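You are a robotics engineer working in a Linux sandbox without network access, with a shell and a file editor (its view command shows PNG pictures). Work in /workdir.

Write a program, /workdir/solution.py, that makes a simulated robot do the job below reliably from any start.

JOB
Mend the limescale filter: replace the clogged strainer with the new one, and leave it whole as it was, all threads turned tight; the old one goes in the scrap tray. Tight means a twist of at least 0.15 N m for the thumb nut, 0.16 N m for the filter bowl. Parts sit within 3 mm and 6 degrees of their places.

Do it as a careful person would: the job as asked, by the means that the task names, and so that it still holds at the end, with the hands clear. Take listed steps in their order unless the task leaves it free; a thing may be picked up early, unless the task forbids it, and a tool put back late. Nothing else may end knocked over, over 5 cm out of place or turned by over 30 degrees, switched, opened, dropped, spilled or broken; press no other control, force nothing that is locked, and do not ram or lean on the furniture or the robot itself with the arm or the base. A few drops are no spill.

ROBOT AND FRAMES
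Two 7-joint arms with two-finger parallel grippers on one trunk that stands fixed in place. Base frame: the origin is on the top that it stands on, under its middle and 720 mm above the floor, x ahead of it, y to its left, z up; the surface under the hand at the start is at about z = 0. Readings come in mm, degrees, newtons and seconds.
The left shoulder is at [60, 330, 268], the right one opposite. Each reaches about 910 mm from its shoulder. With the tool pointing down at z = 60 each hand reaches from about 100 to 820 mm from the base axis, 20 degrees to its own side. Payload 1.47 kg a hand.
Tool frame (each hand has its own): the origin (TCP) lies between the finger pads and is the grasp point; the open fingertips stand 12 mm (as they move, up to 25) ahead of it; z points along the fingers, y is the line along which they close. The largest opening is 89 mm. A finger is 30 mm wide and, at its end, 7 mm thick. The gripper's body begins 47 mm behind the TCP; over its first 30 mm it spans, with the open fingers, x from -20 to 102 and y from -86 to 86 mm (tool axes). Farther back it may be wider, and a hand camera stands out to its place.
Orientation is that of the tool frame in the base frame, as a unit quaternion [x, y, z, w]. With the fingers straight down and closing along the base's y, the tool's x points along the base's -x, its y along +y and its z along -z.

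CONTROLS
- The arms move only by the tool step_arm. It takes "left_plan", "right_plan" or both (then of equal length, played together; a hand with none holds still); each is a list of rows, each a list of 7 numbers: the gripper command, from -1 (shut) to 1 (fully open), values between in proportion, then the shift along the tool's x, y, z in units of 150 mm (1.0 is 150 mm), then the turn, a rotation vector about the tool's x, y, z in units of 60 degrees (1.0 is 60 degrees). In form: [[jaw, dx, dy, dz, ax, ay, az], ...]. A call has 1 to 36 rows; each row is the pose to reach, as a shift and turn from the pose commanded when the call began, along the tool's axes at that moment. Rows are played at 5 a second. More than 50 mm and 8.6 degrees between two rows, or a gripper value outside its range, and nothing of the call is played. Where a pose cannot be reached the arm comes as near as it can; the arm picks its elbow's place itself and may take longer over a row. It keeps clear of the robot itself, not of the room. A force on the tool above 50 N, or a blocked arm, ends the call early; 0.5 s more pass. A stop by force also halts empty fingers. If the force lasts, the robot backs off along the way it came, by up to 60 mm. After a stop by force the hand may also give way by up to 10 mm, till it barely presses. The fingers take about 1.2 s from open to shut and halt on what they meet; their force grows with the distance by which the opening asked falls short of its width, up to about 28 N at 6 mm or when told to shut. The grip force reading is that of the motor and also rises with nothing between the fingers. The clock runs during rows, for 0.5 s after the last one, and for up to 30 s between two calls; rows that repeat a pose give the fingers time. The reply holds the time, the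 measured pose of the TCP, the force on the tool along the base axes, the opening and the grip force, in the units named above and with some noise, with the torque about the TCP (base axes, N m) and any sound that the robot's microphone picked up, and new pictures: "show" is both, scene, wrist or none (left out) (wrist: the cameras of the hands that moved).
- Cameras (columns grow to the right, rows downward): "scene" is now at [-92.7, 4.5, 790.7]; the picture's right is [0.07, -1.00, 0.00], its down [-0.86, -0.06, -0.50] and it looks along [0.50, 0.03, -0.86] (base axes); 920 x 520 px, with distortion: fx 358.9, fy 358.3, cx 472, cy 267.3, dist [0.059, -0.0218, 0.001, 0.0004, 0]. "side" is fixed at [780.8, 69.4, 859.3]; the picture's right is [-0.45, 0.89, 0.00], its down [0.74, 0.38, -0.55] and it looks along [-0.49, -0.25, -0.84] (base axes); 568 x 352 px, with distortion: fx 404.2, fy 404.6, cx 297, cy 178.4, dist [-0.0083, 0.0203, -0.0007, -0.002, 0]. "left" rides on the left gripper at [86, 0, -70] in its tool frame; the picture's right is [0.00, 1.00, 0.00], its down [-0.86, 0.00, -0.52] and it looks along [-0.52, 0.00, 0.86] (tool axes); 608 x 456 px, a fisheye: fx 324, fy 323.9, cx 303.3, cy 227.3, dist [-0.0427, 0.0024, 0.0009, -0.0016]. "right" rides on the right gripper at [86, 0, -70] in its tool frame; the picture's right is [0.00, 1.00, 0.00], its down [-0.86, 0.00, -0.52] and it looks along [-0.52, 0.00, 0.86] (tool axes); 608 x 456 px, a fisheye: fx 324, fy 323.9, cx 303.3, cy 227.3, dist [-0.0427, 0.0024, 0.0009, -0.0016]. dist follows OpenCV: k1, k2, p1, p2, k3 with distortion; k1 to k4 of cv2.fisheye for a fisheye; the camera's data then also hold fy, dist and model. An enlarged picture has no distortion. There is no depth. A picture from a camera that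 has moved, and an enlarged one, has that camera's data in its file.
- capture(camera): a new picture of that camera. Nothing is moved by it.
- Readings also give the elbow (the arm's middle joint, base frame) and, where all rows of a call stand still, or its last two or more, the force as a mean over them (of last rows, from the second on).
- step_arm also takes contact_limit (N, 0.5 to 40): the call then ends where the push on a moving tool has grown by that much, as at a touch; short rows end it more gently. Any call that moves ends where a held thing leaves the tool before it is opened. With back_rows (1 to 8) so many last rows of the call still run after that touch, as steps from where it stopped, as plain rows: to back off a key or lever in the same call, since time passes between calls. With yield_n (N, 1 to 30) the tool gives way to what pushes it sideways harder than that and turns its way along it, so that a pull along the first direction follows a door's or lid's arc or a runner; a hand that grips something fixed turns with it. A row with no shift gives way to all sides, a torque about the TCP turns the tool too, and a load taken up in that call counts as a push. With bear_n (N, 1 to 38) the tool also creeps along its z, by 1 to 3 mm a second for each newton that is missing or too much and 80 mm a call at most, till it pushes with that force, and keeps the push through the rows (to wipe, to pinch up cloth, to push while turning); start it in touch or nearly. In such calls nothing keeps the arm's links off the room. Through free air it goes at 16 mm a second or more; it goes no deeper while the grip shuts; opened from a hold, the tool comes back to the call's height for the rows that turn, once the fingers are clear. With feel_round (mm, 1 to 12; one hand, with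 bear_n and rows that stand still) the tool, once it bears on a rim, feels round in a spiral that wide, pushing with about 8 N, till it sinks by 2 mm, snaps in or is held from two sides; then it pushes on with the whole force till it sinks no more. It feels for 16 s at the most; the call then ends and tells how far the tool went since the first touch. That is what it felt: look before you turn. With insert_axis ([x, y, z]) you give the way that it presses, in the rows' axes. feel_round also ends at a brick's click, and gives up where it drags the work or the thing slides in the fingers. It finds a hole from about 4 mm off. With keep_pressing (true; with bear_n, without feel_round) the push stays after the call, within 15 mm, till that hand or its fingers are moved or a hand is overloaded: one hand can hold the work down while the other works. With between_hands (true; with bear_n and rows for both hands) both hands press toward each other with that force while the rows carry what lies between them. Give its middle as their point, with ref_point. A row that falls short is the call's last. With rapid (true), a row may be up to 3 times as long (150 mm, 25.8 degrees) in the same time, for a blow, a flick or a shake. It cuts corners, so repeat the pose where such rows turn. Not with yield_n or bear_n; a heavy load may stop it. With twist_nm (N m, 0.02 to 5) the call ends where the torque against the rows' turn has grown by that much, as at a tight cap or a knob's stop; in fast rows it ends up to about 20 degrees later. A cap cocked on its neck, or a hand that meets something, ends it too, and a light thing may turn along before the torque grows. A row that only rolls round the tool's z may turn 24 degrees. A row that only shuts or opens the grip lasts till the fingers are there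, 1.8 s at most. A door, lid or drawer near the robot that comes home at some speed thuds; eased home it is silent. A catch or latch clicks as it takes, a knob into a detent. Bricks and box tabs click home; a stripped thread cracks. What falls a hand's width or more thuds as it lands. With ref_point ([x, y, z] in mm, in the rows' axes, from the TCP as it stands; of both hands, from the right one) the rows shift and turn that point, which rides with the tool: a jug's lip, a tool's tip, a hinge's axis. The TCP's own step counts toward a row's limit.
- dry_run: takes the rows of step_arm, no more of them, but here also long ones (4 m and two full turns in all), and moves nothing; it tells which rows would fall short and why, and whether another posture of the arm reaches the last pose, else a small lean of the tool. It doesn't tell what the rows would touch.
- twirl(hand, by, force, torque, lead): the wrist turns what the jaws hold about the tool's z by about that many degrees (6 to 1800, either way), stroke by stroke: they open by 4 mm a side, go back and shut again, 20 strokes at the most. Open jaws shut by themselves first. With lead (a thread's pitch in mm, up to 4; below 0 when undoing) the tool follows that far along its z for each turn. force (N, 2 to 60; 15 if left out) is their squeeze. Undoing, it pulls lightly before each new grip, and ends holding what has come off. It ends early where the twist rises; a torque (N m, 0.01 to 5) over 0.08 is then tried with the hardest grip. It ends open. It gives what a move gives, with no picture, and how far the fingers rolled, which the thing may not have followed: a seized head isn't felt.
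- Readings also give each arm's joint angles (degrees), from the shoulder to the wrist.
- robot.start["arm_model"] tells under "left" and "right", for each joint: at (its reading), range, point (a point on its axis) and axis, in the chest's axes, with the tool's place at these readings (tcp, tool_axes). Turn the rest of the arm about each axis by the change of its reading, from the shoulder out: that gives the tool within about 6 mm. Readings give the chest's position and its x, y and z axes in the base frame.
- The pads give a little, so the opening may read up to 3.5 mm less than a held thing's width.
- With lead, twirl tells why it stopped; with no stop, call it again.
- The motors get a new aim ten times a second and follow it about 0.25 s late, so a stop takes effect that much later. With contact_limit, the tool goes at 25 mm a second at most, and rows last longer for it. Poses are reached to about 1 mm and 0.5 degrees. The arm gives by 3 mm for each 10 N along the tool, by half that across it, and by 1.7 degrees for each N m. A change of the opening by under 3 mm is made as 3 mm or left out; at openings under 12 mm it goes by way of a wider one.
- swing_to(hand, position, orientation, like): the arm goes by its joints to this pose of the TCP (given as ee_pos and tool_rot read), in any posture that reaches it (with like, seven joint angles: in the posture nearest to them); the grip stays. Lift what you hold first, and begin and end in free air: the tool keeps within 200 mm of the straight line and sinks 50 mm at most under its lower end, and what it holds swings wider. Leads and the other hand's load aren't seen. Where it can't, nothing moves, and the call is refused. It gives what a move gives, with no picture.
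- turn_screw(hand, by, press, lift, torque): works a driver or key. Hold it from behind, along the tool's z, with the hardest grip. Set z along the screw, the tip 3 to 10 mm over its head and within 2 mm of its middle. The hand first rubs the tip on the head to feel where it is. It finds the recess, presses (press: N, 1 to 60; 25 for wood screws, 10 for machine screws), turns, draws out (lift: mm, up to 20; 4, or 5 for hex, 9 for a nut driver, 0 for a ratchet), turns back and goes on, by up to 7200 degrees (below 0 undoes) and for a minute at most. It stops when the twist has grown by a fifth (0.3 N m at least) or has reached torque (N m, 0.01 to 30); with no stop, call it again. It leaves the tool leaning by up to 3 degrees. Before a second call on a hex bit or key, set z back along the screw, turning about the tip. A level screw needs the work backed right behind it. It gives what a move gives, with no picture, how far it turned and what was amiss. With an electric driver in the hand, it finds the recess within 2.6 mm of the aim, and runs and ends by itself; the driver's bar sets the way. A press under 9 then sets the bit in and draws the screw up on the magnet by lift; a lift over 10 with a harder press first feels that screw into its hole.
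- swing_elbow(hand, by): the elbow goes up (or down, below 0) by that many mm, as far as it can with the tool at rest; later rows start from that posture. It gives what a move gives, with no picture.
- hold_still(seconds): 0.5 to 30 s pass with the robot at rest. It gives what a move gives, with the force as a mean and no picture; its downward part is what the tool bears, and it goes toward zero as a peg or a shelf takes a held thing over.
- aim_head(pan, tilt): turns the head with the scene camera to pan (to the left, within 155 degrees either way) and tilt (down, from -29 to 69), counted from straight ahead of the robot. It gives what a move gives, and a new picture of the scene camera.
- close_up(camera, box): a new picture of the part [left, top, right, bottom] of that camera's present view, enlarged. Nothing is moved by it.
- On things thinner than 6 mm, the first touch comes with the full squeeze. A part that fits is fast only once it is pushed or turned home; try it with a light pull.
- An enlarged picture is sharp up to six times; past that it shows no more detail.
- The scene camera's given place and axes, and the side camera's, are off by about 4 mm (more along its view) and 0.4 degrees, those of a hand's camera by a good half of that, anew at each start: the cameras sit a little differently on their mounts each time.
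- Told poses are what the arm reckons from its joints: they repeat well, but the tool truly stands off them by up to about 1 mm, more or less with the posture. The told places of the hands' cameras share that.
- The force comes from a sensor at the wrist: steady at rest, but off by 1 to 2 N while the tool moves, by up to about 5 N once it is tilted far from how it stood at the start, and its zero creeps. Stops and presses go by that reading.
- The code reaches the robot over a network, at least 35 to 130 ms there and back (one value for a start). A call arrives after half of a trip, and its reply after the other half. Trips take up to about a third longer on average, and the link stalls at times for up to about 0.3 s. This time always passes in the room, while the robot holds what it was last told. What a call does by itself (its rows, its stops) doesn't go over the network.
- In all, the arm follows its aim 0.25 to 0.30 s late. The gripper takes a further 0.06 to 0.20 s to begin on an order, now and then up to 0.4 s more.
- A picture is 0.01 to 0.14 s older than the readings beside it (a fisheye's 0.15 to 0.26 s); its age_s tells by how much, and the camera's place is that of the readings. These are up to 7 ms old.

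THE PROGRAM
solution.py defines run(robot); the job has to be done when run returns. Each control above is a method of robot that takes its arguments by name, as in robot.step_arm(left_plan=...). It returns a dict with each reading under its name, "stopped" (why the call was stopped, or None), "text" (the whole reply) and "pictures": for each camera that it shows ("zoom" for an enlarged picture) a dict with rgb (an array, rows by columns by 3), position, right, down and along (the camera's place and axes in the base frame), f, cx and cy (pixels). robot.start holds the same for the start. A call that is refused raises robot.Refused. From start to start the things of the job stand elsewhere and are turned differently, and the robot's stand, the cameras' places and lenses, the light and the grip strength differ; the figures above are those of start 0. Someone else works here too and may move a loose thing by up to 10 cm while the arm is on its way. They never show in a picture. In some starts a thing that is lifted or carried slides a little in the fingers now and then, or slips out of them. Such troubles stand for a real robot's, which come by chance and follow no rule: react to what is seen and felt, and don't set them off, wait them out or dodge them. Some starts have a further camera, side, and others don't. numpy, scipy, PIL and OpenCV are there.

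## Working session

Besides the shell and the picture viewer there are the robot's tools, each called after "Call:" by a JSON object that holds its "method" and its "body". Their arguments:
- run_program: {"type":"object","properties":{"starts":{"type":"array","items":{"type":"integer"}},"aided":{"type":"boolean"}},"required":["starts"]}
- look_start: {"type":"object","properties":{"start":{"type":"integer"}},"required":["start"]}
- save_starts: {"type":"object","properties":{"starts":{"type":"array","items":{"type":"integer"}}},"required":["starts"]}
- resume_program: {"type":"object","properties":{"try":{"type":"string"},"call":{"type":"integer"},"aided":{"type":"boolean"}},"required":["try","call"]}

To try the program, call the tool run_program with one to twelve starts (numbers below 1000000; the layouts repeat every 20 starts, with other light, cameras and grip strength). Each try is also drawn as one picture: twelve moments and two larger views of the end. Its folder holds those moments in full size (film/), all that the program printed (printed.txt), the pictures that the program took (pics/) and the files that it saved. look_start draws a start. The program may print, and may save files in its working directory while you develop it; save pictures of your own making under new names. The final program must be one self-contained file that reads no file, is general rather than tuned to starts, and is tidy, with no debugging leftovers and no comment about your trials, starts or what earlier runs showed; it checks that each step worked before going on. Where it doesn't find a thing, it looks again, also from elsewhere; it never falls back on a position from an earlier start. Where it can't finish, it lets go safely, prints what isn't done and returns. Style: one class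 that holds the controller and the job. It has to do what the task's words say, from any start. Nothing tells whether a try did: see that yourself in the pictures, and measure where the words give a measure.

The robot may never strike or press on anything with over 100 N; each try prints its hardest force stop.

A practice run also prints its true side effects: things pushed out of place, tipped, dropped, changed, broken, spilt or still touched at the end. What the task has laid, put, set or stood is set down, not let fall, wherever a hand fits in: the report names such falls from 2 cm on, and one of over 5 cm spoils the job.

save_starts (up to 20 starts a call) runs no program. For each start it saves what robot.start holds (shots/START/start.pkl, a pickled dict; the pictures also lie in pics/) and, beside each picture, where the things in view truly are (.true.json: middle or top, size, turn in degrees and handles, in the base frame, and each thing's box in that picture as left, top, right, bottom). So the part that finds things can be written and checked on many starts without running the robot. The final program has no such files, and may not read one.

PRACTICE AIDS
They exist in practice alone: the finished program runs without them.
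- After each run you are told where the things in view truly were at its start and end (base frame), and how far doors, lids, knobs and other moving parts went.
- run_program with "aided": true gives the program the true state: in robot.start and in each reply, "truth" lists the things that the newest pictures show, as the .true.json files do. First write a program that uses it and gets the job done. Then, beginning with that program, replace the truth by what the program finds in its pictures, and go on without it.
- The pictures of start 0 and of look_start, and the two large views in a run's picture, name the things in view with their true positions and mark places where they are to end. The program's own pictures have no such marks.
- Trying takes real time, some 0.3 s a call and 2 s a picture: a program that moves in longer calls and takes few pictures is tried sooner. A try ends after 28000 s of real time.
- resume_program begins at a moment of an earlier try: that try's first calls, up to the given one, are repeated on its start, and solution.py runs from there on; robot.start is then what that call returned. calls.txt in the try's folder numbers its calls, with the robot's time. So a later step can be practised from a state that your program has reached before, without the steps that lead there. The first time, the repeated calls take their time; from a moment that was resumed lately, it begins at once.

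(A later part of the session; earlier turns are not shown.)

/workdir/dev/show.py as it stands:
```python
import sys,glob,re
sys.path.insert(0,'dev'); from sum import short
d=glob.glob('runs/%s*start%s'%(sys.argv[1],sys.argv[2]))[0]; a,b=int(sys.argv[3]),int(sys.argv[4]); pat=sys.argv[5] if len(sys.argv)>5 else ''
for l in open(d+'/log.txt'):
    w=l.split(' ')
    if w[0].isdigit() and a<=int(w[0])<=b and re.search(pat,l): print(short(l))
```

```bash
cd /workdir && sed -n 800,1130p dev/main.py; cat dev/hooks.py dev/mk.sh /tmp/ed.py
```

```text
                              frame=frame) for span in (2, 10)]
        if not any(fits):
            raise RuntimeError(f'the {part.name} is not seen in the fingers')
        found = max(filter(None, fits), key=lambda fit: fit.match)
        part.offset = (found.point - origin) @ axes * [1, 0, 1]
        part.tilt += found.tilt[1]

    # ------------------------------------------------------------------ handling parts

    def grasp_pose(self, part, top):
        """The hand pose for gripping the part whose top is there; leaning only if it has to."""
        pads = np.array([0, 0, self.fingertip(2 * part.radius)])
        on_rod = self.apart(top, self.axis) < 15
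        leans = (0,) if on_rod else (0, 12, -12, 24, -24)
        pose = self.pose_at(top - [0, 0, part.depth], pads, part, leans)
        lowest = top[2] - part.height + 1.5 + 15 * abs(np.sin(np.radians(pose[4])))
        pose[2] += max(0, lowest - (top[2] - part.depth))
        if on_rod:
            pose[2] = max(pose[2], LOWEST_ON_ROD)
        return pose

    def grasp(self, part, top, pose):
        """Lower the open fingers round the part and shut them."""
        self.opening = 2 * part.radius + 14
        if np.abs(pose - self.aim)[3:].max() > 20:
            self.travel(pose + [0, 0, 50, 0, 0], rest=0)
        if self.go([*pose[:2], None, *pose[3:]], pose, step=5, contact_limit=5):
            if self.aim[2] > pose[2] + part.depth - 4:
                raise RuntimeError(f'the fingers met something beside the {part.name}')
            self.to_height(self.aim[2] + 1.2)
        self.shut_on(part)
        part.offset = (top - self.aim[:3]) @ self.attitude(*self.aim[3:])
        part.tilt = self.aim[4]

    def shut_on(self, part):
        self.set_jaws(0)
        if not self.grips(part):
            raise RuntimeError(f'the fingers missed the {part.name}')
        self.held = part

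    def release(self):
        part, self.held = self.held, None
        self.set_jaws(2 * part.radius + 12)
        self.trim()

    def regrip(self, part, way):
        """Take a new hold of a threaded part, with the wrist rolled back for turning that way."""
        self.release()
        top = self.aim[2] - part.offset[2]
        part.offset = np.array([0, 0, self.fingertip(2 * part.radius) - part.depth])
        z = top + part.offset[2]
        self.go([*self.axis[:2], z + 2, None, 0], [None, None, None, self.roll_limit(-way)],
                [None, None, z], rest=1)
        self.shut_on(part)

    def screw(self, part, by, **options):
        """Roll the wrist (counter-clockwise from above undoes), following the thread."""
        return self.go([None, None, self.aim[2] + part.pitch * by / 360, self.aim[3] + by],
                       **options)

    def comes_off(self):
        """Pull lightly on the held part."""
        z = self.aim[2]
        if not self.to_height(z + 4, step=1.5, contact_limit=4):
            return True
        self.aim[2] = z
        return False

    def unscrew(self, part):
        """Undo the held part until it comes off. Once it is loose, a jam is eased, not forced."""
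        for stroke in range(2 * part.turns + 5):
            if self.comes_off():
                return
            if stroke:
                self.regrip(part, 1)
            loose = self.foot() > part.seat + 3
            if self.screw(part, self.roll_limit(1) - self.aim[3], twist_nm=0.4 if loose else 1.0):
                self.screw(part, -20, roll=7, twist_nm=0.2)
        raise RuntimeError(f'the {part.name} does not come off its thread')

    def take(self, part):
        """Get the part into the hand, out of the filter or from where it lies, and lift it."""
        top = self.find_in_filter(part) if part.place is None else self.hover(part, part.place)
        if top is None:
            top = self.search(part)
        pose = self.grasp_pose(part, top)
        threaded = part.pitch and part.place is None
        if threaded:
            pose[3] = self.roll_limit(-1)
        self.grasp(part, top, pose)
        if threaded:
            self.unscrew(part)
        if not self.lift(ROD_TOP + 10 if part.place is None else part.place[2] + 30):
            raise RuntimeError(f'the {part.name} is caught on something')
        part.place = None
        self.sight_held()

    def foot(self):
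        return self.aim[2] - self.held.offset[2] - self.held.height

    def lift(self, foot):
        """Raise the held part's foot to this height; go back down if anything holds it."""
        z = self.aim[2]
        caught = self.to_height(z + foot - self.foot(), step=5, rest=1, contact_limit=8)
        if caught:
            self.to_height(z, step=5, contact_limit=12)
        return not caught

    def set_down(self, place):
        """Stand the held part on the place, lowering it until it touches."""
        part = self.held
        for _ in range(3):
            pose = self.pose_at(place + [0, 0, part.height], part.offset, part, (part.tilt,))
            if np.abs(pose - self.aim)[[0, 1, 3, 4]].max() < 5:
                break
            self.travel(pose + [0, 0, 35, 0, 0])
            self.sight_held()
        self.go(pose + [0, 0, 8, 0, 0], step=10)
        if not self.to_height(pose[2] - 25, step=2, contact_limit=3):
            raise RuntimeError(f'nothing bears the {part.name} here')
        if self.aim[2] > pose[2] + 6:
            raise RuntimeError(f'something lies under the {part.name}')
        part.place = part.last = place
        self.release()
        self.to_height(self.aim[2] + 30, step=15)

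    def stand_up(self, part, middle, yaw):
        """Take a toppled part by its top (a small one by either end) and stand it on the table.

        Return its new place, or None if it doesn't lie there.
        """
        lean = -24
        yaws = np.array([yaw] if part is self.bowl else [yaw, yaw + 180])
        rolls = np.clip((yaws - self.bearing(middle) + 180) % 360 - 180, -170, 170)
        offset = [-11 - part.height / 2, 0, -11] @ self.attitude(0, lean)
        pose = self.pose_at(middle, offset, part, (lean,), rolls)
        self.opening = 2 * part.radius + 14
        self.travel(pose + [0, 0, 55, 0, 0], rest=2)
        frame = Rotation.from_euler('ZYZ', [pose[3], 90, 180], degrees=True).as_matrix()
        top = middle + frame[:, 2] * part.height / 2
        face = self.fit_part(self.close_view(top, 42), part, top, (7, 12, 9), tilt=(15, 10),
                             frame=frame)
        if not face:
            return None
        self.grasp(part, face.point, pose + [*(face.point - top), 0, 0])
        part.tilt += 90
        self.to_height(self.aim[2] + 50, step=5, rest=1)
        self.sight_held()
        self.set_down(self.free_spot(part))
        return part.place

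    def check_hold(self, most_tilt):
        """A part must sit straight in the fingers, and a threaded one in their middle."""
        self.sight_held()
        part = self.held
        if abs(part.tilt) > most_tilt or part.pitch and abs(part.offset[0]) > 2.5:
            raise RuntimeError(f'the {part.name} sits askew in the fingers')

    def lower_onto_filter(self, foot):
        """Thread the held part over the rod and lower it until its foot is at this height.

        Where it catches on a step of the rod, it is tried a little to one side after another.
        """
        part = self.held
        self.stand_over(self.axis, self.safe_height())
        self.sight_axis()
        self.check_hold(2.0)
        middle = (self.axis - self.attitude(self.aim[3]) @ part.offset)[:2]
        self.go(middle, [None, None, self.aim[2] - self.foot() + ROD_TOP + 8], step=15, rest=2)
        for count in range(10):
            end = max(self.aim[2] - self.foot() + foot - 3, LOWEST_ON_ROD)
            self.to_height(end, step=5, contact_limit=4)
            if self.foot() > foot + 1.5 and self.aim[2] > LOWEST_ON_ROD + 1.5:
                self.sight_held()
            if self.foot() < foot + 2.5 or self.aim[2] < LOWEST_ON_ROD + 1.5:
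                return
            nudge = (1 + count / 10) * self.attitude(self.aim[3] + 180 + 137.5 * count)[:2, 0]
            self.go([None, None, self.aim[2] + 3], middle + nudge, rest=1)
        raise RuntimeError(f'the {part.name} does not go down over the rod')

    def tighten(self, part):
        """Screw the part, which rests on its thread, down until it is tight.

        Where it resists before it has made its turns, it has to do so in several grips running.
        """
        self.check_hold(3.5)
        to_go, firm = 360.0 * part.turns, 0
        for _ in range(2 * part.turns + 4):
            start = self.aim[3]
            by = self.roll_limit(-1) - start
            if to_go > 360 * part.turns - 200:
                stopped = self.screw(part, by, roll=16, bear_n=4, twist_nm=0.3)
            else:
                stopped = self.screw(part, by, roll=23.5 if to_go + by > 100 else 7, twist_nm=0.2)
            to_go -= start - self.aim[3]
            firm = firm + 1 if stopped and self.is_tight() else 0
            if firm > (0 if to_go < 30 else 2):
                return
            self.regrip(part, -1)
        raise RuntimeError(f'the {part.name} does not get tight')

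    def is_tight(self):
        """Turn on in small steps until the twist is well over the one asked for."""
        twists = []
        for _ in range(6):
            self.go([None, None, None, self.aim[3] - 3])
            twists.append(self.read('moment')[2])
            if sum(twist > 0.24 for twist in twists) > 1 or twists[-1] > 0.34:
                return True
        return sorted(twists)[-2] > 0.19

    def recover(self):
        """After a setback: set aside what is held, if it comes free, and draw the hand back."""
        part = self.held
        if self.aim[2] < TRAVEL_Z - 20 and self.apart(self.aim, self.axis) > 15:
            self.failed_poses.append(self.aim.copy())
        if part and not self.grips(part):
            part.place, part.last = None, self.aim[:3]
            self.release()
        elif part and (self.foot() > ROD_TOP or self.lift(ROD_TOP + 10)):
            self.set_down(self.free_spot(part))
        elif part:
            self.release()
        elif self.opening == 0:
            self.set_jaws(min(self.read('finger_gap') + 14, 89))
        self.rise(TRAVEL_Z)

    # ------------------------------------------------------------------ the job

    def lay_aside(self, part):
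        self.take(part)
        self.set_down(self.free_spot(part))

    def discard(self, part):
        self.take(part)
        self.set_down(self.find_scrap_tray() + [0, 0, TRAY_FLOOR])
        if self.apart(part.place, self.find_scrap_tray()) > 25:
            raise RuntimeError(f'the {part.name} is not in the scrap tray')

    def is_seated(self, part):
        top = self.find_in_filter(part)
        return top is not None and top[2] - part.seat - part.height < (2.5 if part.pitch else 5)

    def refit(self, part):
        if part.place is None and not part.pitch and self.is_seated(part):
            return
        self.take(part)
        self.lower_onto_filter(part.seat + part.pitch * part.turns)
        if part.pitch:
            self.tighten(part)
        self.release()
        self.to_height(TRAVEL_Z, step=25)
        if not self.is_seated(part):
            raise RuntimeError(f'the {part.name} is not in its seat')

    def attempt(self, step, *arguments):
        for remaining in reversed(range(TRIES)):
            try:
                if remaining < TRIES - 1:
                    self.recover()
                return step(*arguments)
            except (RuntimeError, self.robot.Refused) as trouble:
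                if not remaining:
                    raise
                print(f'Trying again: {trouble}')

    def mend(self):
        above = [self.bowl, self.nut, self.softener, self.carbon, self.spacer]
        steps = [(f'take off the {part.name}', self.lay_aside, part) for part in above]
        steps += [('put the clogged strainer in the scrap tray', self.discard, self.old)]
        steps += [(f'fit the {part.name}', self.refit, part) for part in [self.new, *above[::-1]]]
        try:
            self.survey()
            self.attempt(self.calibrate)
            while steps:
                self.attempt(*steps[0][1:])
                del steps[0]
            print('The filter is mended.')
        except (RuntimeError, self.robot.Refused) as trouble:
            print(f'Stopped: {trouble}. Not done: {"; ".join(step[0] for step in steps)}.')
        self.withdraw()

    def withdraw(self):
        try:
            if self.held or self.opening == 0:
                self.recover()
            self.rise(280)
        except (RuntimeError, self.robot.Refused) as trouble:
            print(f'The hand could not be drawn clear: {trouble}')


def run(robot):
    FilterMender(robot).mend()


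import sys, pickle, time, traceback
class Dev(FilterMender):
    def __init__(s, robot):
        s.f = open('log.txt', 'w'); s.rec = open('rec.pkl', 'wb'); s.n = 0; s.npic = 0; s.tr = {}; s.seen = {}; s.inhand = None
        super().__init__(robot)
    def log(s, *a):
        s.f.write(' '.join(np.array2string(np.asarray(x, float), precision=1, suppress_small=True, max_line_width=999, separator=',').replace(' ', '') if isinstance(x, (np.ndarray, list, tuple)) else '%.2f' % x if isinstance(x, float) else str(x) for x in a) + '\n'); s.f.flush()
    def who(s):
        f = sys._getframe(2); names = []
        while f and f.f_code.co_name not in ('attempt', 'mend'):
            if f.f_code.co_name not in ('call', 'play', 'go', 'to_height', 'stand_over', '<listcomp>', '<genexpr>') and f.f_code.co_name not in names: names.append(f.f_code.co_name)
            f = f.f_back
        return '<'.join(names[:2])
    def call(s, control, **k):
        r = super().call(control, **k); s.n += 1
        for p in r['pictures'].values(): s.npic += 1; p['n'] = s.npic
        if s.hand + '_ee_pos' in r:
            extra = [l for l in r['text'].split('\n') if not l.startswith(('left', 'right', 'chest', 'head', 'time', 'stopped'))]
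            s.log(s.n, 'M', s.who(), 't%.0f' % r['time'], s.measured_pose(), 'F', s.read('contact_force'), 'Mz', float(s.read('moment')[2]), 'g', s.read('finger_gap'), 'el', s.read('elbow').round(), (r['stopped'] or '').replace('stopped in row', 'STOP')[:90], *extra)
        for t in [t for t in r.get('truth', ()) if 'yaw' in t]:
            n = t['name']; s.tr[n] = t; v = np.array([*(t.get('centre') or t['top']), t['yaw'], t.get('tilt', 0)])
            if s.held and s.held.name == n and s.grips(s.held):
                o = np.r_[(v[:3] - s.read('ee_pos')) @ s.tool_axes(), v[4] - abs(s.measured_pose()[4])]
                if s.inhand is None or s.inhand[0] != n or np.abs(o - s.inhand[1]).max() > 2.2:
                    s.log(s.n, 'H' if s.inhand is None or s.inhand[0] != n else 'SLIDE', n, o); s.inhand = (n, o)
                s.seen[n] = v
            elif n not in s.seen or np.abs(v - s.seen[n])[[0, 1, 2, 4] + [3] * (n == 'filter head')].max() > 2.5:
                if n in s.seen: s.log(s.n, 'MOVED', n, s.seen[n], v)
                s.seen[n] = v
        if not s.held: s.inhand = None
        return r
    def reaches(s, *goals):
        r = s.robot.dry_run(**s.plan(s.path(goals, 100, 40, 40))); s.n += 1; ok = 'fall short' not in r['text']
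        if not ok: s.log(s.n, 'SHORT', s.who(), s.path(goals, 100, 40, 40)[-1], r['text'].split('(', 1)[-1][:90])
        return ok
    def keep(s, kind, picture, **k):
        pickle.dump(dict(kind=kind, call=s.n, pic={a: b for a, b in picture.items() if a not in ('rgb', 'gaps', 'colours')}, truth=dict(s.tr), scale=s.scale, tcp=s.read('ee_pos'), R=s.tool_axes(), axis=s.axis, bare=s.bare[::7].astype(np.float32), **k), s.rec); s.rec.flush()
    def fit(s, picture, outline, origin, shift, **k):
        t = time.process_time(); r = super().fit(picture, outline, origin, shift, **k)
        part = next((p for p in s.parts if p.outline is outline), None); n = part.name if part else 'filter head'; e = ''
        if n in s.tr: e = r.point - s.tr[n]['centre'] - [0, 0, part.height / 2 if part else -60]
        s.log(s.n, 'FIT', s.who(), n, 'match', float(r.match), r.point, 'tilt', r.tilt, 'err', e, 'cpu', time.process_time() - t)
        s.keep('fit', picture, name=n, who=s.who(), outline=outline, origin=origin, shift=shift, k=k, result=vars(r)); return r
    def fit_part(s, picture, part, *a, **k):
        r = super().fit_part(picture, part, *a, **k)
        if not r: s.log(s.n, 'REJECT', part.name)
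        return r
    def locate(s, picture, look, middle, half, *a, **k):
        r = super().locate(picture, look, middle, half, *a, **k)
        s.log(s.n, 'LOC', s.who(), look[0][0], *[x for sc, p in r[:2] for x in (float(sc), p)])
        s.keep('locate', picture, look=look, middle=middle, half=half, result=r); return r
    def attempt(s, step, *a):
        def run_step(*a):
            s.log(s.n, 'STEP', step.__name__, *[p.name for p in a], 't%.0f' % s.state['time'])
            try: return step(*a)
            except Exception as e: s.log(s.n, 'TROUBLE', repr(e)); raise
        r = super().attempt(run_step, *a)
        if step.__name__ == 'calibrate': s.log(s.n, 'CAL', s.hand, s.mount, float(s.scale * 100), s.axis, s.head_yaw - 180)
        return r
def run(robot):
    d = Dev(robot)
    try: d.mend()
    except Exception: d.log('CRASH', traceback.format_exc()); raise
    d.log('END', 't%.0f' % d.state['time'], *[x for n, t in d.tr.items() for x in (n.split()[0][:3] + n.split()[1][:2], [*(t.get('centre') or t['top']), t['yaw'], t.get('tilt', 0)])])
#!/bin/bash
cd /workdir && cat dev/main.py dev/hooks.py > solution.py && python -c "import ast;ast.parse(open('solution.py').read())" && awk 'length>100{print FILENAME": "FNR" too long"}' dev/main.py
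import re
class Ed:
    def __init__(s,p='/workdir/dev/main.py'): s.p=p; s.t=open(p).read()
    def rep(s,a,b,n=1):
        assert s.t.count(a)==n,(s.t.count(a),a); s.t=s.t.replace(a,b)
    def fn(s,name,new):
        m=re.search(r'(    @staticmethod\n)?    def %s\(.*?(?=\n    (def |@staticmethod|# ---)|\n\ndef run)'%name,s.t,re.S); assert m,name
        s.t=s.t[:m.start()]+(new.strip('\n')+'\n' if new.strip() else '')+s.t[m.end()+(not new.strip()):]
    def save(s): open(s.p,'w').write(s.t)
```

```bash
cd /workdir && python dev/show.py 034 120 385 450 | cut -c1-220; ls runs | tail -14
```

```text
386 M screw<tighten t607 [406.4,-92.2,134.4,47.5,-0.] F [-0.3,0.9,0.4] Mz -0.25 g 28. STOP the torque grew by the amo
386 H thumb nut [-0.1,-0.3,20.4,-0.]
387 M is_tight<tighten t608 [406.4,-92.2,134.4,45.5,-0.] F [-1.5,0.2,0.8] Mz 0.30 g 28.
388 M is_tight<tighten t609 [406.5,-92.1,134.4,42.3,-0.] F [-0.9,-0.2,0.5] Mz 0.37 g 28.
389 M set_jaws<release t610 [406.5,-92.1,134.4,41.7,-0.] F [-0.3,0.,0.1] Mz 0.00 g 41.2
390 M refit<run_step t611 [406.4,-93.1,190.7,41.7,0.] F [-0.3,-0.1,0.3] Mz -0.01 g 41.2
392 M travel<find_in_filter t613 [406.5,-92.9,190.3,39.6,-0.] F [-0.3,0.1,0.2] Mz 0.00 g 41.2
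393 FIT sight_axis<find_in_filter filter head match 0.64 [406.7,-92.3,0.] tilt [0.,0.] err [0.7,-0.3,0.]
393 FIT find_in_filter thumb nut match 0.91 [407.,-92.,121.2] tilt [0.,-0.] err [1.,0.,1.2]
393 STEP refit filter bowl t613
395 M travel<hover t616 [234.7,-55.,180.3,24.5,0.1] F [-0.3,-0.2,0.4] Mz 0.00 g 50.4
396 FIT fit_loose filter bowl match 1.00 [234.9,-54.4,116.3] tilt [-0.,-0.] err [-0.1,-0.4,0.1]
398 M grasp<take t620 [235.6,-54.3,130.1,24.5,-0.1] F [-0.5,0.,0.4] Mz 0.00 g 50.4
399 M set_jaws<shut_on t621 [235.5,-54.2,130.2,24.5,-0.1] F [-0.4,0.2,0.5] Mz 0.00 g 35.1
400 M lift<take t624 [235.2,-54.7,160.5,24.5,-0.1] F [-0.4,0.1,0.2] Mz 0.00 g 2.4 STOP the held thing left the to
400 MOVED filter bowl [235.,-54.,58.,-1.,0.] [274.,-130.,37.,22.,83.]
400 TROUBLE RuntimeError('the filter bowl slipped out of the fingers')
401 M set_jaws<release t625 [235.1,-54.6,160.4,24.5,-0.1] F [-0.3,0.1,0.1] Mz 0.00 g 48.
401 MOVED filter bowl [274.,-130.,37.,22.,83.] [278.,-124.,29.,27.,90.]
402 M rise<recover t626 [235.2,-54.,190.1,24.5,-0.1] F [-0.3,0.1,0.3] Mz 0.00 g 48.
402 STEP refit filter bowl t626
404 M travel<find_in_filter t629 [406.9,-92.3,190.2,39.5,-0.2] F [-0.2,0.,0.3] Mz 0.00 g 47.6
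405 FIT find_in_filter filter bowl match 0.33 [415.3,-88.6,142.8] tilt [-0.,-0.] err [137.3,35.4,55.6]
405 REJECT filter bowl
406 LOC likely_places<spot_standing pale 0.18 [24.7,-144.3,0.] 0.17 [74.7,-196.3,0.]
407 FIT fit_loose filter bowl match 0.27 [20.,-149.5,115.8] tilt [-0.,0.] err [-258.,-25.5,28.6]
407 REJECT filter bowl
408 FIT fit_loose filter bowl match 0.22 [91.6,-208.3,118.8] tilt [0.,0.] err [-186.4,-84.3,31.6]
408 REJECT filter bowl
409 FIT fit_loose filter bowl match 0.16 [286.1,-448.5,121.2] tilt [0.,-0.] err [8.1,-324.5,34.]
409 REJECT filter bowl
410 FIT fit_loose filter bowl match 0.23 [247.9,-404.9,116.9] tilt [-0.,0.] err [-30.1,-280.9,29.8]
410 REJECT filter bowl
411 FIT fit_loose filter bowl match 0.19 [33.9,-146.7,120.] tilt [0.,-0.] err [-244.1,-22.7,32.8]
411 REJECT filter bowl
412 M rise<outlooks t633 [407.2,-92.1,270.4,39.4,0.1] F [-0.2,-0.1,0.3] Mz 0.00 g 47.6
414 M travel<outlooks t638 [234.9,-54.1,270.6,-135.7,-0.1] F [-0.2,-0.1,0.5] Mz 0.00 g 48.
415 LOC likely_places<spot_standing pale 0.32 [524.9,129.6,0.] 0.28 [450.9,-104.4,0.]
416 FIT fit_loose filter bowl match 0.42 [520.2,125.,123.3] tilt [0.,0.] err [242.2,249.,36.1]
416 REJECT filter bowl
417 FIT fit_loose filter bowl match 0.48 [438.2,-104.3,123.2] tilt [-0.,0.] err [160.2,19.7,36.]
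419 M travel<hover t643 [438.7,-104.3,187.,-19.,0.1] F [-0.4,0.1,0.4] Mz 0.00 g 50.8
420 FIT fit_loose filter bowl match 0.53 [446.9,-107.5,121.8] tilt [0.,-0.] err [168.9,16.5,34.6]
421 M rise<outlooks t645 [438.1,-104.,269.8,-19.,0.1] F [0.2,0.,0.1] Mz 0.00 g 50.8
423 M travel<outlooks t649 [234.6,-54.6,270.3,44.4,-0.2] F [-0.1,0.1,0.6] Mz 0.00 g 50.8
424 LOC likely_places<spot_standing pale 0.19 [528.9,-162.4,0.] 0.17 [272.9,-80.4,0.]
425 FIT fit_loose filter bowl match 0.14 [516.5,-158.3,116.5] tilt [-0.,0.] err [238.5,-34.3,29.4]
425 REJECT filter bowl
426 FIT fit_loose filter bowl match 0.27 [268.4,-61.2,122.3] tilt [-0.,-0.] err [-9.6,62.8,35.2]
426 REJECT filter bowl
427 FIT fit_loose filter bowl match 0.33 [296.,-117.8,115.9] tilt [0.,-0.] err [18.,6.2,28.8]
427 REJECT filter bowl
428 FIT fit_loose filter bowl match 0.14 [512.9,-149.5,119.] tilt [-0.,-0.] err [234.9,-25.5,31.8]
428 REJECT filter bowl
429 FIT fit_loose filter bowl match 0.17 [455.5,-114.1,119.8] tilt [0.,-0.] err [177.5,9.9,32.6]
429 REJECT filter bowl
429 LOC likely_places<spot_lying cool 0.52 [280.9,-124.4,0.] 0.28 [282.9,-154.4,0.]
430 FIT spot_lying<search filter head match 0.16 [294.7,-128.4,29.5] tilt [-2.1,8.8] err [-111.3,-36.4,29.5]
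430 FIT spot_lying<search filter head match 0.11 [271.7,-141.6,32.3] tilt [-13.4,-10.] err [-134.3,-49.6,32.3]
430 FIT spot_lying<search filter head match 0.08 [297.2,-114.7,28.3] tilt [12.6,9.6] err [-108.8,-22.7,28.3]
430 FIT spot_lying<search filter head match 0.21 [278.5,-116.1,24.1] tilt [17.,9.6] err [-127.5,-24.1,24.1]
430 FIT spot_lying<search filter head match 0.25 [274.4,-116.,25.7] tilt [-3.4,3.4] err [-131.6,-24.,25.7]
430 FIT spot_lying<search filter head match 0.15 [273.,-121.4,21.9] tilt [-17.8,4.9] err [-133.,-29.4,21.9]
430 FIT spot_lying<search filter head match 0.11 [298.8,-123.8,27.7] tilt [10.9,2.9] err [-107.2,-31.8,27.7]
430 FIT spot_lying<search filter head match 0.15 [299.4,-124.5,27.3] tilt [-18.,10.] err [-106.6,-32.5,27.3]
430 FIT spot_lying<search filter head match 0.17 [295.7,-121.3,32.8] tilt [10.9,-9.8] err [-110.3,-29.3,32.8]
430 FIT spot_lying<search filter head match 0.21 [284.4,-121.9,31.5] tilt [18.,-8.5] err [-121.6,-29.9,31.5]
430 FIT spot_lying<search filter head match 0.35 [278.2,-123.6,28.5] tilt [-3.4,-4.6] err [-127.8,-31.6,28.5]
430 FIT spot_lying<search filter head match 0.16 [277.2,-124.6,31.3] tilt [-15.3,-2.6] err [-128.8,-32.6,31.3]
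431 FIT spot_lying<search filter head match 0.14 [273.,-157.7,30.5] tilt [9.9,-3.9] err [-133.,-65.7,30.5]
431 FIT spot_lying<search filter head match 0.11 [272.3,-148.4,28.6] tilt [-8.3,-10.] err [-133.7,-56.4,28.6]
431 FIT spot_lying<search filter head match 0.16 [264.8,-163.2,29.7] tilt [17.4,3.8] err [-141.2,-71.2,29.7]
431 FIT spot_lying<search filter head match 0.16 [294.5,-156.,27.2] tilt [17.1,9.9] err [-111.5,-64.,27.2]
431 FIT spot_lying<search filter head match 0.19 [292.3,-149.3,30.2] tilt [-8.8,5.8] err [-113.7,-57.3,30.2]
431 FIT spot_lying<search filter head match 0.08 [301.3,-157.6,24.3] tilt [-16.5,1.8] err [-104.7,-65.6,24.3]
431 FIT spot_lying<search filter head match 0.17 [265.2,-149.9,29.3] tilt [12.1,6.5] err [-140.8,-57.9,29.3]
431 FIT spot_lying<search filter head match 0.20 [270.9,-153.1,26.9] tilt [0.,8.4] err [-135.1,-61.1,26.9]
431 FIT spot_lying<search filter head match 0.14 [290.2,-166.3,27.6] tilt [-5.,-5.5] err [-115.8,-74.3,27.6]
431 FIT spot_lying<search filter head match 0.14 [291.8,-170.6,31.6] tilt [12.9,-0.7] err [-114.2,-78.6,31.6]
431 FIT spot_lying<search filter head match 0.24 [283.8,-136.5,26.5] tilt [-3.9,0.5] err [-122.2,-44.5,26.5]
431 FIT spot_lying<search filter head match 0.12 [272.4,-141.5,18.4] tilt [-12.5,-5.] err [-133.6,-49.5,18.4]
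432 FIT spot_lying<search filter head match 0.17 [239.3,-107.1,36.8] tilt [16.7,4.2] err [-166.7,-15.1,36.8]
432 FIT spot_lying<search filter head match 0.27 [238.7,-116.3,37.3] tilt [-2.3,-7.8] err [-167.3,-24.3,37.3]
432 FIT spot_lying<search filter head match 0.19 [247.1,-119.,22.3] tilt [-13.7,0.7] err [-158.9,-27.,22.3]
432 FIT spot_lying<search filter head match 0.22 [266.1,-120.3,31.2] tilt [16.9,-8.] err [-139.9,-28.3,31.2]
432 FIT spot_lying<search filter head match 0.30 [272.6,-113.4,31.1] tilt [-2.5,5.3] err [-133.4,-21.4,31.1]
432 FIT spot_lying<search filter head match 0.22 [268.5,-119.6,32.2] tilt [-12.1,9.6] err [-137.5,-27.6,32.2]
432 FIT spot_lying<search filter head match 0.20 [239.5,-118.1,27.] tilt [15.4,3.3] err [-166.5,-26.1,27.]
432 FIT spot_lying<search filter head match 0.27 [240.6,-115.2,36.5] tilt [-1.3,9.1] err [-165.4,-23.2,36.5]
432 FIT spot_lying<search filter head match 0.16 [254.,-123.4,31.7] tilt [-17.,9.2] err [-152.,-31.4,31.7]
432 FIT spot_lying<search filter head match 0.25 [265.7,-111.6,24.2] tilt [16.9,8.7] err [-140.3,-19.6,24.2]
432 FIT spot_lying<search filter head match 0.30 [270.,-112.2,25.6] tilt [-0.4,4.6] err [-136.,-20.2,25.6]
432 FIT spot_lying<search filter head match 0.17 [257.2,-124.1,27.5] tilt [-14.2,-1.8] err [-148.8,-32.1,27.5]
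433 FIT spot_lying<search filter head match 0.19 [307.8,-129.5,21.] tilt [15.1,-7.2] err [-98.2,-37.5,21.]
433 FIT spot_lying<search filter head match 0.12 [326.4,-135.4,31.3] tilt [-13.2,9.3] err [-79.6,-43.4,31.3]
433 FIT spot_lying<search filter head match 0.12 [313.,-120.9,26.] tilt [-13.6,5.1] err [-93.,-28.9,26.]
433 FIT spot_lying<search filter head match 0.14 [298.,-119.1,32.5] tilt [13.3,-10.] err [-108.,-27.1,32.5]
433 FIT spot_lying<search filter head match 0.15 [300.1,-122.4,32.7] tilt [7.2,6.7] err [-105.9,-30.4,32.7]
433 FIT spot_lying<search filter head match 0.10 [297.6,-121.6,27.4] tilt [-13.8,-6.4] err [-108.4,-29.6,27.4]
433 FIT spot_lying<search filter head match 0.16 [297.7,-124.4,31.1] tilt [12.8,5.6] err [-108.3,-32.4,31.1]
433 FIT spot_lying<search filter head match 0.18 [313.1,-137.,36.5] tilt [-17.6,-10.] err [-92.9,-45.,36.5]
433 FIT spot_lying<search filter head match 0.10 [303.1,-134.3,28.9] tilt [13.6,-8.5] err [-102.9,-42.3,28.9]
433 FIT spot_lying<search filter head match 0.15 [311.3,-127.1,31.4] tilt [13.2,-3.9] err [-94.7,-35.1,31.4]
433 FIT spot_lying<search filter head match 0.14 [289.3,-127.6,25.4] tilt [-3.5,9.8] err [-116.7,-35.6,25.4]
433 FIT spot_lying<search filter head match 0.10 [291.9,-130.1,34.8] tilt [-17.4,9.3] err [-114.1,-38.1,34.8]
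434 FIT spot_lying<search filter head match 0.17 [300.2,-88.7,22.2] tilt [14.9,1.9] err [-105.8,3.3,22.2]
434 FIT spot_lying<search filter head match 0.16 [297.1,-89.1,23.2] tilt [-1.7,-9.3] err [-108.9,2.9,23.2]
434 FIT spot_lying<search filter head match 0.12 [296.5,-93.1,30.1] tilt [-11.,-9.8] err [-109.5,-1.1,30.1]
434 FIT spot_lying<search filter head match 0.20 [280.,-112.4,33.7] tilt [17.7,9.6] err [-126.,-20.4,33.7]
434 FIT spot_lying<search filter head match 0.22 [278.9,-111.8,28.2] tilt [-9.8,9.3] err [-127.1,-19.8,28.2]
434 FIT spot_lying<search filter head match 0.11 [288.4,-111.8,30.] tilt [-17.3,-8.8] err [-117.6,-19.8,30.]
434 FIT spot_lying<search filter head match 0.19 [297.2,-86.6,28.8] tilt [15.5,5.4] err [-108.8,5.4,28.8]
434 FIT spot_lying<search filter head match 0.18 [292.5,-80.8,23.9] tilt [-4.,5.9] err [-113.5,11.2,23.9]
434 FIT spot_lying<search filter head match 0.11 [292.3,-79.7,23.4] tilt [-17.3,9.3] err [-113.7,12.3,23.4]
434 FIT spot_lying<search filter head match 0.21 [275.8,-108.5,26.4] tilt [16.3,9.8] err [-130.2,-16.5,26.4]
434 FIT spot_lying<search filter head match 0.17 [283.3,-114.8,39.4] tilt [1.9,-7.5] err [-122.7,-22.8,39.4]
434 FIT spot_lying<search filter head match 0.15 [292.3,-111.6,34.6] tilt [-16.6,0.9] err [-113.7,-19.6,34.6]
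436 M travel<stand_up t670 [309.7,-184.3,169.7,-63.6,-24.2] F [-0.3,0.,-0.1] Mz -0.02 g 50.8
437 M travel<stand_up t674 [308.6,-184.1,96.,-63.5,-24.1] F [-0.2,0.1,0.5] Mz -0.01 g 50.8
438 FIT stand_up filter bowl match 0.78 [304.,-176.3,28.2] tilt [-0.4,-0.8] err [26.,-52.3,-58.9]
439 M grasp<stand_up t677 [309.6,-185.6,52.2,-63.5,-24.1] F [0.,0.,0.4] Mz 0.00 g 50.8 STOP the force on the tool chan
439 TROUBLE RuntimeError('the fingers met something beside the filter bowl')
440 M rise<recover t680 [309.5,-186.2,190.4,-63.5,-0.1] F [0.1,-0.4,0.3] Mz 0.00 g 50.8
440 STEP refit filter bowl t680
442 M travel<find_in_filter t682 [406.9,-92.1,190.3,-50.6,-0.2] F [-0.4,0.,0.3] Mz -0.01 g 50.8
443 FIT find_in_filter filter bowl match 0.28 [416.3,-97.2,138.4] tilt [-0.,-0.] err [138.3,26.8,51.2]
443 REJECT filter bowl
444 LOC likely_places<spot_standing pale 0.19 [534.7,25.7,0.] 0.16 [314.7,251.7,0.]
445 FIT fit_loose filter bowl match 0.20 [535.,21.,115.4] tilt [-0.,-0.] err [257.,145.,28.2]
445 REJECT filter bowl
446 FIT fit_loose filter bowl match 0.16 [335.2,252.5,123.] tilt [0.,0.] err [57.2,376.5,35.8]
446 REJECT filter bowl
447 FIT fit_loose filter bowl match 0.28 [549.7,-61.2,123.3] tilt [0.,-0.] err [271.7,62.8,36.1]
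447 REJECT filter bowl
448 FIT fit_loose filter bowl match 0.23 [539.5,111.,117.3] tilt [0.,0.] err [261.5,235.,30.1]
448 REJECT filter bowl
449 FIT fit_loose filter bowl match 0.22 [84.7,84.3,119.4] tilt [-0.,-0.] err [-193.3,208.3,32.3]
449 REJECT filter bowl
450 M rise<outlooks t688 [406.5,-91.9,270.4,-50.6,-0.1] F [-0.4,-0.1,0.5] Mz -0.01 g 50.8
033_start114
033_start115
034_start120
034_start121
034_start122
034_start123
034_start125
034_start126
034_start127
034_start129
034_start133
034_start136
034_start138
034_start139
```

```bash
cd /workdir && python dev/show.py 034 126 175 200 | cut -c1-220; cat /tmp/v4.py; cat dev/res117.py
```

```text
175 M set_jaws<release t284 [399.2,-170.4,29.7,10.1,-0.2] F [0.3,-0.1,0.] Mz 0.01 g 54.4
176 M set_down<lay_aside t284 [399.3,-170.5,59.7,10.1,-0.1] F [0.2,0.,-0.2] Mz 0.01 g 54.4
176 STEP lay_aside spacer disc t284
178 M travel<find_in_filter t289 [232.8,133.6,190.2,54.5,-0.2] F [0.3,-0.2,-0.2] Mz 0.01 g 54.4
179 FIT sight_axis<find_in_filter filter head match 0.71 [233.5,133.4,0.] tilt [0.,0.] err [0.5,0.4,0.]
179 FIT find_in_filter spacer disc match 0.66 [233.7,133.7,66.5] tilt [0.,-0.] err [0.7,0.7,2.5]
181 M grasp<take t294 [234.2,133.6,82.7,54.5,0.1] F [0.1,-0.2,0.1] Mz 0.01 g 58.5
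182 M set_jaws<shut_on t296 [233.8,133.5,82.7,54.5,0.1] F [0.2,-0.2,0.4] Mz 0.01 g 44.4
183 M lift<take t300 [233.6,133.3,154.9,54.5,0.1] F [0.1,0.,-0.3] Mz 0.01 g 44.4
183 H spacer disc [-0.6,-0.2,22.9,-0.1]
184 FIT sight_held spacer disc match 0.88 [233.4,132.9,136.4] tilt [0.,0.2] err [0.4,-0.1,0.4]
184 FIT sight_held spacer disc match 0.88 [233.4,132.9,136.4] tilt [0.,0.4] err [0.4,-0.1,0.4]
186 M travel<set_down t320 [480.,-180.3,169.8,4.7,0.1] F [0.2,-0.3,0.3] Mz 0.00 g 44.4
186 MOVED limescale filter leaflet [506.,104.,133.,-98.,0.] [517.,95.,133.,-95.,0.]
187 M travel<set_down t325 [480.1,-179.4,61.,4.8,0.1] F [0.4,-0.2,0.5] Mz 0.01 g 44.4
187 MOVED limescale filter leaflet [517.,95.,133.,-95.,0.] [521.,99.,133.,-94.,0.]
188 FIT sight_held spacer disc match 0.92 [479.7,-179.7,42.6] tilt [-0.,0.2] err [-0.3,0.3,-0.4]
188 FIT sight_held spacer disc match 0.92 [479.7,-179.7,42.6] tilt [0.,0.1] err [-0.3,0.3,-0.4]
190 M set_down<lay_aside t327 [479.5,-180.5,34.2,4.7,0.5] F [0.,0.1,0.3] Mz 0.00 g 44.4
191 M set_down<lay_aside t329 [480.9,-180.,26.5,4.7,0.5] F [0.2,-0.2,0.2] Mz 0.00 g 44.4 STOP the force on the tool chan
192 M set_jaws<release t330 [479.9,-179.9,26.4,4.7,0.5] F [0.5,0.1,0.3] Mz 0.00 g 55.9
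193 M set_down<lay_aside t331 [479.6,-180.,56.4,4.6,0.5] F [0.2,0.,0.1] Mz -0.01 g 55.9
193 MOVED limescale filter leaflet [521.,99.,133.,-94.,0.] [518.,100.,133.,-95.,0.]
193 STEP discard clogged strainer t331
195 M travel<find_in_filter t335 [234.,133.6,189.9,54.3,0.1] F [0.3,0.1,0.6] Mz 0.00 g 55.9
195 MOVED limescale filter leaflet [518.,100.,133.,-95.,0.] [509.,117.,133.,-96.,0.]
196 FIT sight_axis<find_in_filter filter head match 0.79 [233.2,133.2,0.] tilt [-0.,0.] err [0.2,0.2,0.]
196 FIT find_in_filter clogged strainer match 0.62 [233.8,133.9,59.1] tilt [0.,0.] err [0.8,0.9,3.1]
198 M grasp<take t342 [234.3,132.9,74.5,54.3,0.1] F [0.3,0.2,0.6] Mz 0.00 g 55.9
199 M set_jaws<shut_on t344 [234.1,133.7,75.,54.5,-0.1] F [0.3,0.,0.6] Mz 0.00 g 42.3
200 M lift<take t348 [234.1,133.6,170.,54.5,-0.1] F [0.2,0.1,0.2] Mz 0.00 g 42.3
200 H clogged strainer [0.3,-0.3,30.,-0.1]
import sys; sys.path.insert(0,'dev')
from rec import *
ims=[]
for a in sys.argv[1:]:
    d,c=a.split(':')
    for r in recs(glob.glob('runs/'+d.replace('_','*start'))[0]):
        if r['call']==int(c):
            p=pic(r); im=p['rgb'].copy()
            if r['kind']=='locate':
                for sc,pl in r['result']:
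                    u=FilterMender.project(p,pl+[0,0,20]).astype(int); cv2.circle(im,tuple(u.tolist()),14,(255,0,255),2)
            ims.append(tile(im,a,400)); break
sheet(ims,min(3,len(ims)))

def run(robot):
    d = Dev(robot); d.use('right'); d.wide_view(); d.scrap = np.array([359,-222,0.]); d.spares = np.array([353,186,0.])
    d.mount = np.array([1,2,1.1,0.1,0,0.]); d.axis = np.array([405.6,-50.2,0.]); d.margin = 520. - d.cells[..., 0]
    d.new.place = d.spares + [0, 0, 5]; d.bowl.place = np.array([235.4,-90.4,0]); d.nut.place = np.array([440,75.5,0]); d.opening = 55
    d.attempt(d.lay_aside, d.softener)
```

```bash
cd /workdir && ls runs/034_start126 runs/034_start126/film; grep -n "^18[3-7] M\|^19[35] M\|CAL" runs/034_start126/log.txt | cut -c1-220; grep "set_jaws<release" runs/034_start126/log.txt | cut -c1-160 | awk '{print $1,$5}' | uniq -f1 | head -30; tail -1 runs/034_start126/log.txt
```

```text
runs/034_start126:
calls.txt
film
film.png
log.txt
pics
printed.txt
rec.pkl
solution.py

runs/034_start126/film:
00_0s.png
01_22s.png
02_60s.png
03_82s.png
04_105s.png
05_151s.png
06_194s.png
07_273s.png
08_360s.png
09_464s.png
10_640s.png
11_698s.png
26:26 CAL right [-4.,-3.3,7.8,-0.,-0.1,0.] 99.37 [233.2,133.4,0.] -98
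172:183 M lift<take t300 [233.6,133.3,154.9,54.5,0.1] F [0.1,0.,-0.3] Mz 0.01 g 44.4 el [41.,-215.,542.] 
176:186 M travel<set_down t320 [480.,-180.3,169.8,4.7,0.1] F [0.2,-0.3,0.3] Mz 0.00 g 44.4 el [124.,-359.,557.] 
177:186 MOVED limescale filter leaflet [506.,104.,133.,-98.,0.] [517.,95.,133.,-95.,0.]
178:187 M travel<set_down t325 [480.1,-179.4,61.,4.8,0.1] F [0.4,-0.2,0.5] Mz 0.01 g 44.4 el [196.,-384.,527.] 
179:187 MOVED limescale filter leaflet [517.,95.,133.,-95.,0.] [521.,99.,133.,-94.,0.]
185:193 M set_down<lay_aside t331 [479.6,-180.,56.4,4.6,0.5] F [0.2,0.,0.1] Mz -0.01 g 55.9 el [197.,-381.,527.] 
186:193 MOVED limescale filter leaflet [521.,99.,133.,-94.,0.] [518.,100.,133.,-95.,0.]
188:195 M travel<find_in_filter t335 [234.,133.6,189.9,54.3,0.1] F [0.3,0.1,0.6] Mz 0.00 g 55.9 el [0.,-207.,533.] 
189:195 MOVED limescale filter leaflet [518.,100.,133.,-95.,0.] [509.,117.,133.,-96.,0.]
39 [233.3,133.3,157.7,219.7,-0.]
46 [233.7,133.6,159.7,219.3,0.1]
53 [233.,132.9,161.4,219.7,-0.2]
69 [185.4,-29.6,130.5,202.3,-0.1]
83 [232.6,132.9,135.1,219.6,-0.1]
90 [233.1,133.4,136.1,219.3,0.1]
97 [232.4,132.7,137.3,219.6,0.1]
104 [233.6,133.,137.8,219.6,0.1]
111 [233.1,132.7,139.3,219.3,0.1]
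118 [232.9,133.1,140.6,219.3,-0.]
125 [233.1,133.3,141.8,219.3,0.2]
141 [339.6,210.2,26.6,167.7,0.8]
158 [319.9,39.5,29.8,69.9,-0.]
175 [399.2,-170.4,29.7,10.1,-0.2]
192 [479.9,-179.9,26.4,4.7,0.5]
212 [272.9,-166.5,45.7,22.5,-0.1]
232 [232.9,133.6,74.7,54.5,0.]
252 [233.5,133.8,81.,54.3,0.]
272 [233.1,133.4,93.7,54.5,-0.1]
292 [233.8,134.,115.7,84.4,0.]
315 [233.1,133.5,140.7,-80.6,-0.2]
321 [233.4,132.9,139.6,-80.2,-0.1]
327 [233.3,133.3,139.1,-80.6,-0.]
333 [233.1,132.9,137.5,-81.2,-0.2]
339 [233.3,134.1,137.,-80.6,0.1]
345 [233.,133.6,136.,-80.5,-0.1]
351 [233.3,133.4,135.,-80.3,-0.1]
359 [233.,133.2,133.8,12.9,0.]
381 [234.4,132.8,163.3,-80.7,0.1]
387 [233.,133.2,160.9,-80.5,-0.2]
END t698 filhe [233.,133.,60.,-97.,0.] newst [233.,134.,45.,-93.,0.] spadi [233.,134.,60.,-98.,0.] carca [233.,133.,75.,-128.,0.] sofca [234.,134.,97.,173.,0.] thunu [233.,133.,114.,89.,0.] filbo [233.,133.,84.,10.,0.] clost [273.,-166.,16.,-129.,0.] filsc [272.,-168.,5.,-106.,0.] limfi [509.,117.,133.,-96.,0.] scrtr [272.,-168.,13.,-106.,0.] spatr [259.,298.,8.,-90.,0.]
```

View /workdir/runs/034_start126/film.png

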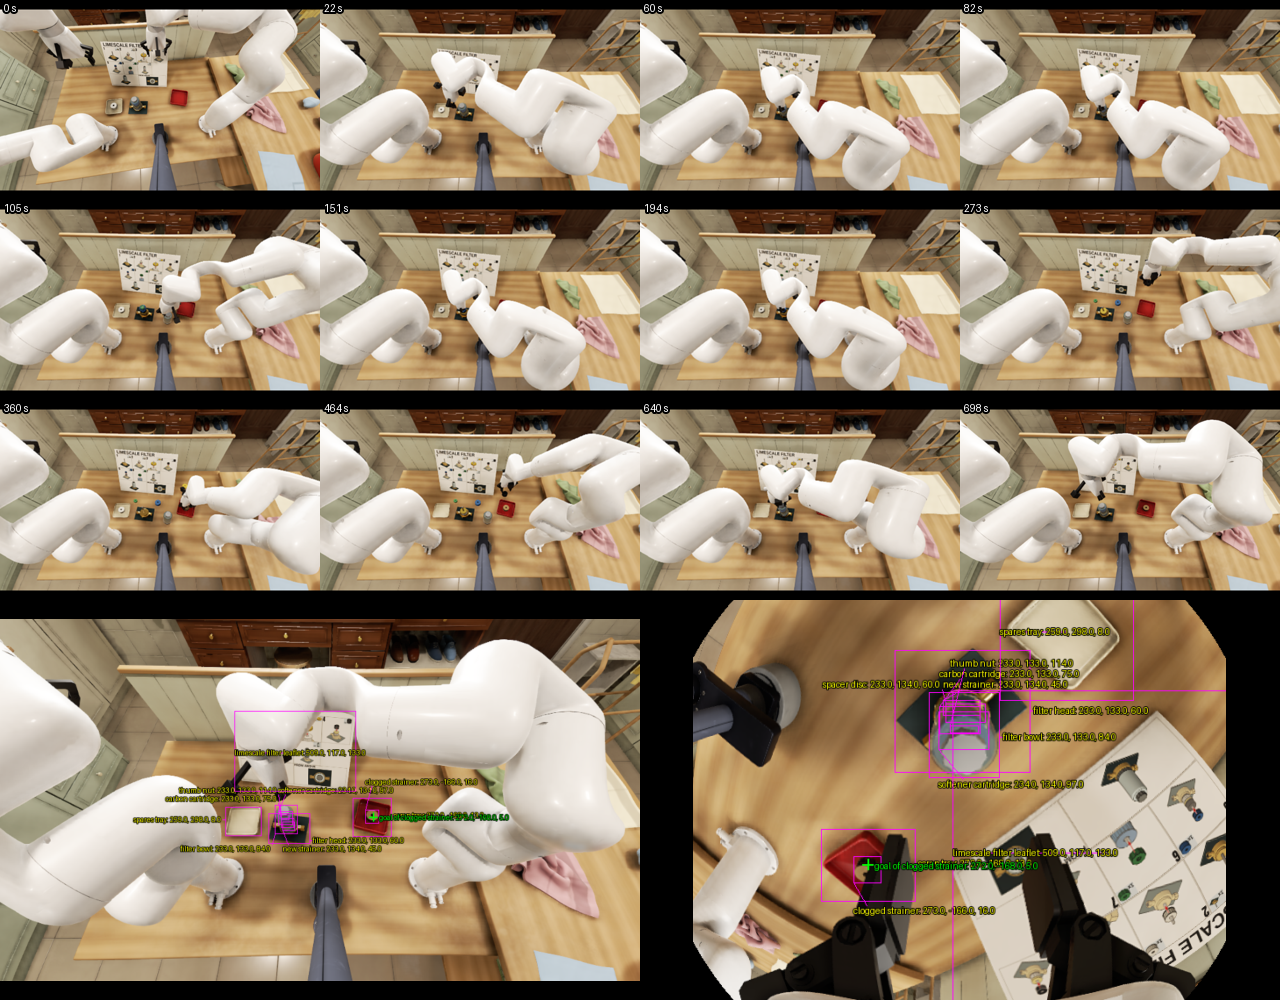

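```bash
cd /workdir && python /tmp/v4.py 034_120:424 034_120:438 034_120:444; tail -1 runs/034_start120/log.txt; grep -E "TROUBLE|MOVED|M grasp<stand" runs/034_start120/log.txt | tail -40 | cut -c1-170
```

```text
END t1163 filhe [406.,-92.,60.,-91.,0.] newst [407.,-93.,45.,-106.,0.] spadi [406.,-92.,60.,-78.,0.] carca [406.,-92.,75.,-92.,0.] sofca [406.,-92.,97.,-91.,0.] thunu [406.,-92.,114.,118.,0.] filbo [278.,-123.,29.,27.,90.] clost [331.,-242.,16.,-104.,0.] filsc [332.,-242.,5.,-89.,0.] scrtr [332.,-242.,13.,-89.,0.] limfi [610.,1.,133.,-89.,0.] spatr [365.,209.,8.,-69.,0.]
165 TROUBLE RuntimeError('the carbon cartridge slipped out of the fingers')
240 MOVED new strainer [407.,-92.,50.,-104.,0.] [407.,-92.,45.,-106.,0.]
250 MOVED spacer disc [230.,95.,4.,-95.,0.] [181.,18.,4.,-96.,0.]
251 TROUBLE RuntimeError('the fingers missed the spacer disc')
400 MOVED filter bowl [235.,-54.,58.,-1.,0.] [274.,-130.,37.,22.,83.]
400 TROUBLE RuntimeError('the filter bowl slipped out of the fingers')
401 MOVED filter bowl [274.,-130.,37.,22.,83.] [278.,-124.,29.,27.,90.]
439 M grasp<stand_up t677 [309.6,-185.6,52.2,-63.5,-24.1] F [0.,0.,0.4] Mz 0.00 g 50.8 el [96.,50.,362.] STOP 12 (left hand): the force on the tool changed by as much as 
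439 TROUBLE RuntimeError('the fingers met something beside the filter bowl')
477 M grasp<stand_up t734 [310.,-186.9,50.4,-63.3,-24.1] F [0.2,0.3,0.5] Mz -0.02 g 50.8 el [97.,49.,360.] STOP 13 (left hand): the force on the tool changed by as much a
477 TROUBLE RuntimeError('the fingers met something beside the filter bowl')
515 M grasp<stand_up t794 [310.1,-186.2,49.2,-63.6,-23.8] F [0.9,0.,1.2] Mz -0.01 g 50.8 el [94.,49.,360.] STOP 13 (left hand): the force on the tool changed by as much a
515 TROUBLE RuntimeError('the fingers met something beside the filter bowl')
553 M grasp<stand_up t855 [309.,-186.2,47.8,-63.7,-23.8] F [0.5,0.1,0.4] Mz -0.01 g 50.8 el [94.,50.,362.] STOP 13 (left hand): the force on the tool changed by as much a
553 MOVED clogged strainer [338.,-244.,16.,-104.,0.] [334.,-243.,16.,-103.,0.]
553 MOVED filter scrap tray [339.,-243.,5.,-90.,0.] [336.,-243.,5.,-88.,0.]
553 MOVED scrap tray [339.,-243.,13.,-90.,0.] [336.,-243.,13.,-88.,0.]
553 TROUBLE RuntimeError('the fingers met something beside the filter bowl')
591 M grasp<stand_up t918 [310.1,-186.6,46.7,-63.4,-23.9] F [1.,-1.,3.8] Mz 0.01 g 47.2 el [96.,49.,359.] STOP 14 (left hand): the force on the tool changed by as much as
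591 TROUBLE RuntimeError('the fingers met something beside the filter bowl')
592 MOVED filter scrap tray [336.,-243.,5.,-88.,0.] [333.,-243.,5.,-89.,0.]
592 MOVED scrap tray [336.,-243.,13.,-88.,0.] [333.,-243.,13.,-89.,0.]
629 M grasp<stand_up t976 [309.6,-186.6,45.6,-63.7,-23.8] F [0.8,-0.4,2.6] Mz 0.01 g 49.1 el [95.,48.,358.] STOP 13 (left hand): the force on the tool changed by as much 
629 TROUBLE RuntimeError('the fingers met something beside the filter bowl')
668 M grasp<stand_up t1039 [308.9,-186.,45.9,-63.8,-23.8] F [0.6,-0.6,1.1] Mz 0.02 g 49.1 el [94.,49.,360.] STOP 14 (left hand): the force on the tool changed by as much 
668 MOVED clogged strainer [334.,-243.,16.,-103.,0.] [331.,-243.,16.,-104.,0.]
668 TROUBLE RuntimeError('the fingers met something beside the filter bowl')
706 M grasp<stand_up t1099 [309.2,-185.7,46.1,-63.1,-24.] F [0.2,-0.3,0.6] Mz 0.01 g 49.1 el [94.,48.,358.] STOP 13 (left hand): the force on the tool changed by as much 
706 TROUBLE RuntimeError('the fingers met something beside the filter bowl')
744 M grasp<stand_up t1159 [308.7,-184.4,46.5,-63.6,-24.] F [0.2,-0.4,0.5] Mz 0.02 g 49.1 el [92.,49.,360.] STOP 13 (left hand): the force on the tool changed by as much 
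744 TROUBLE RuntimeError('the fingers met something beside the filter bowl')
```

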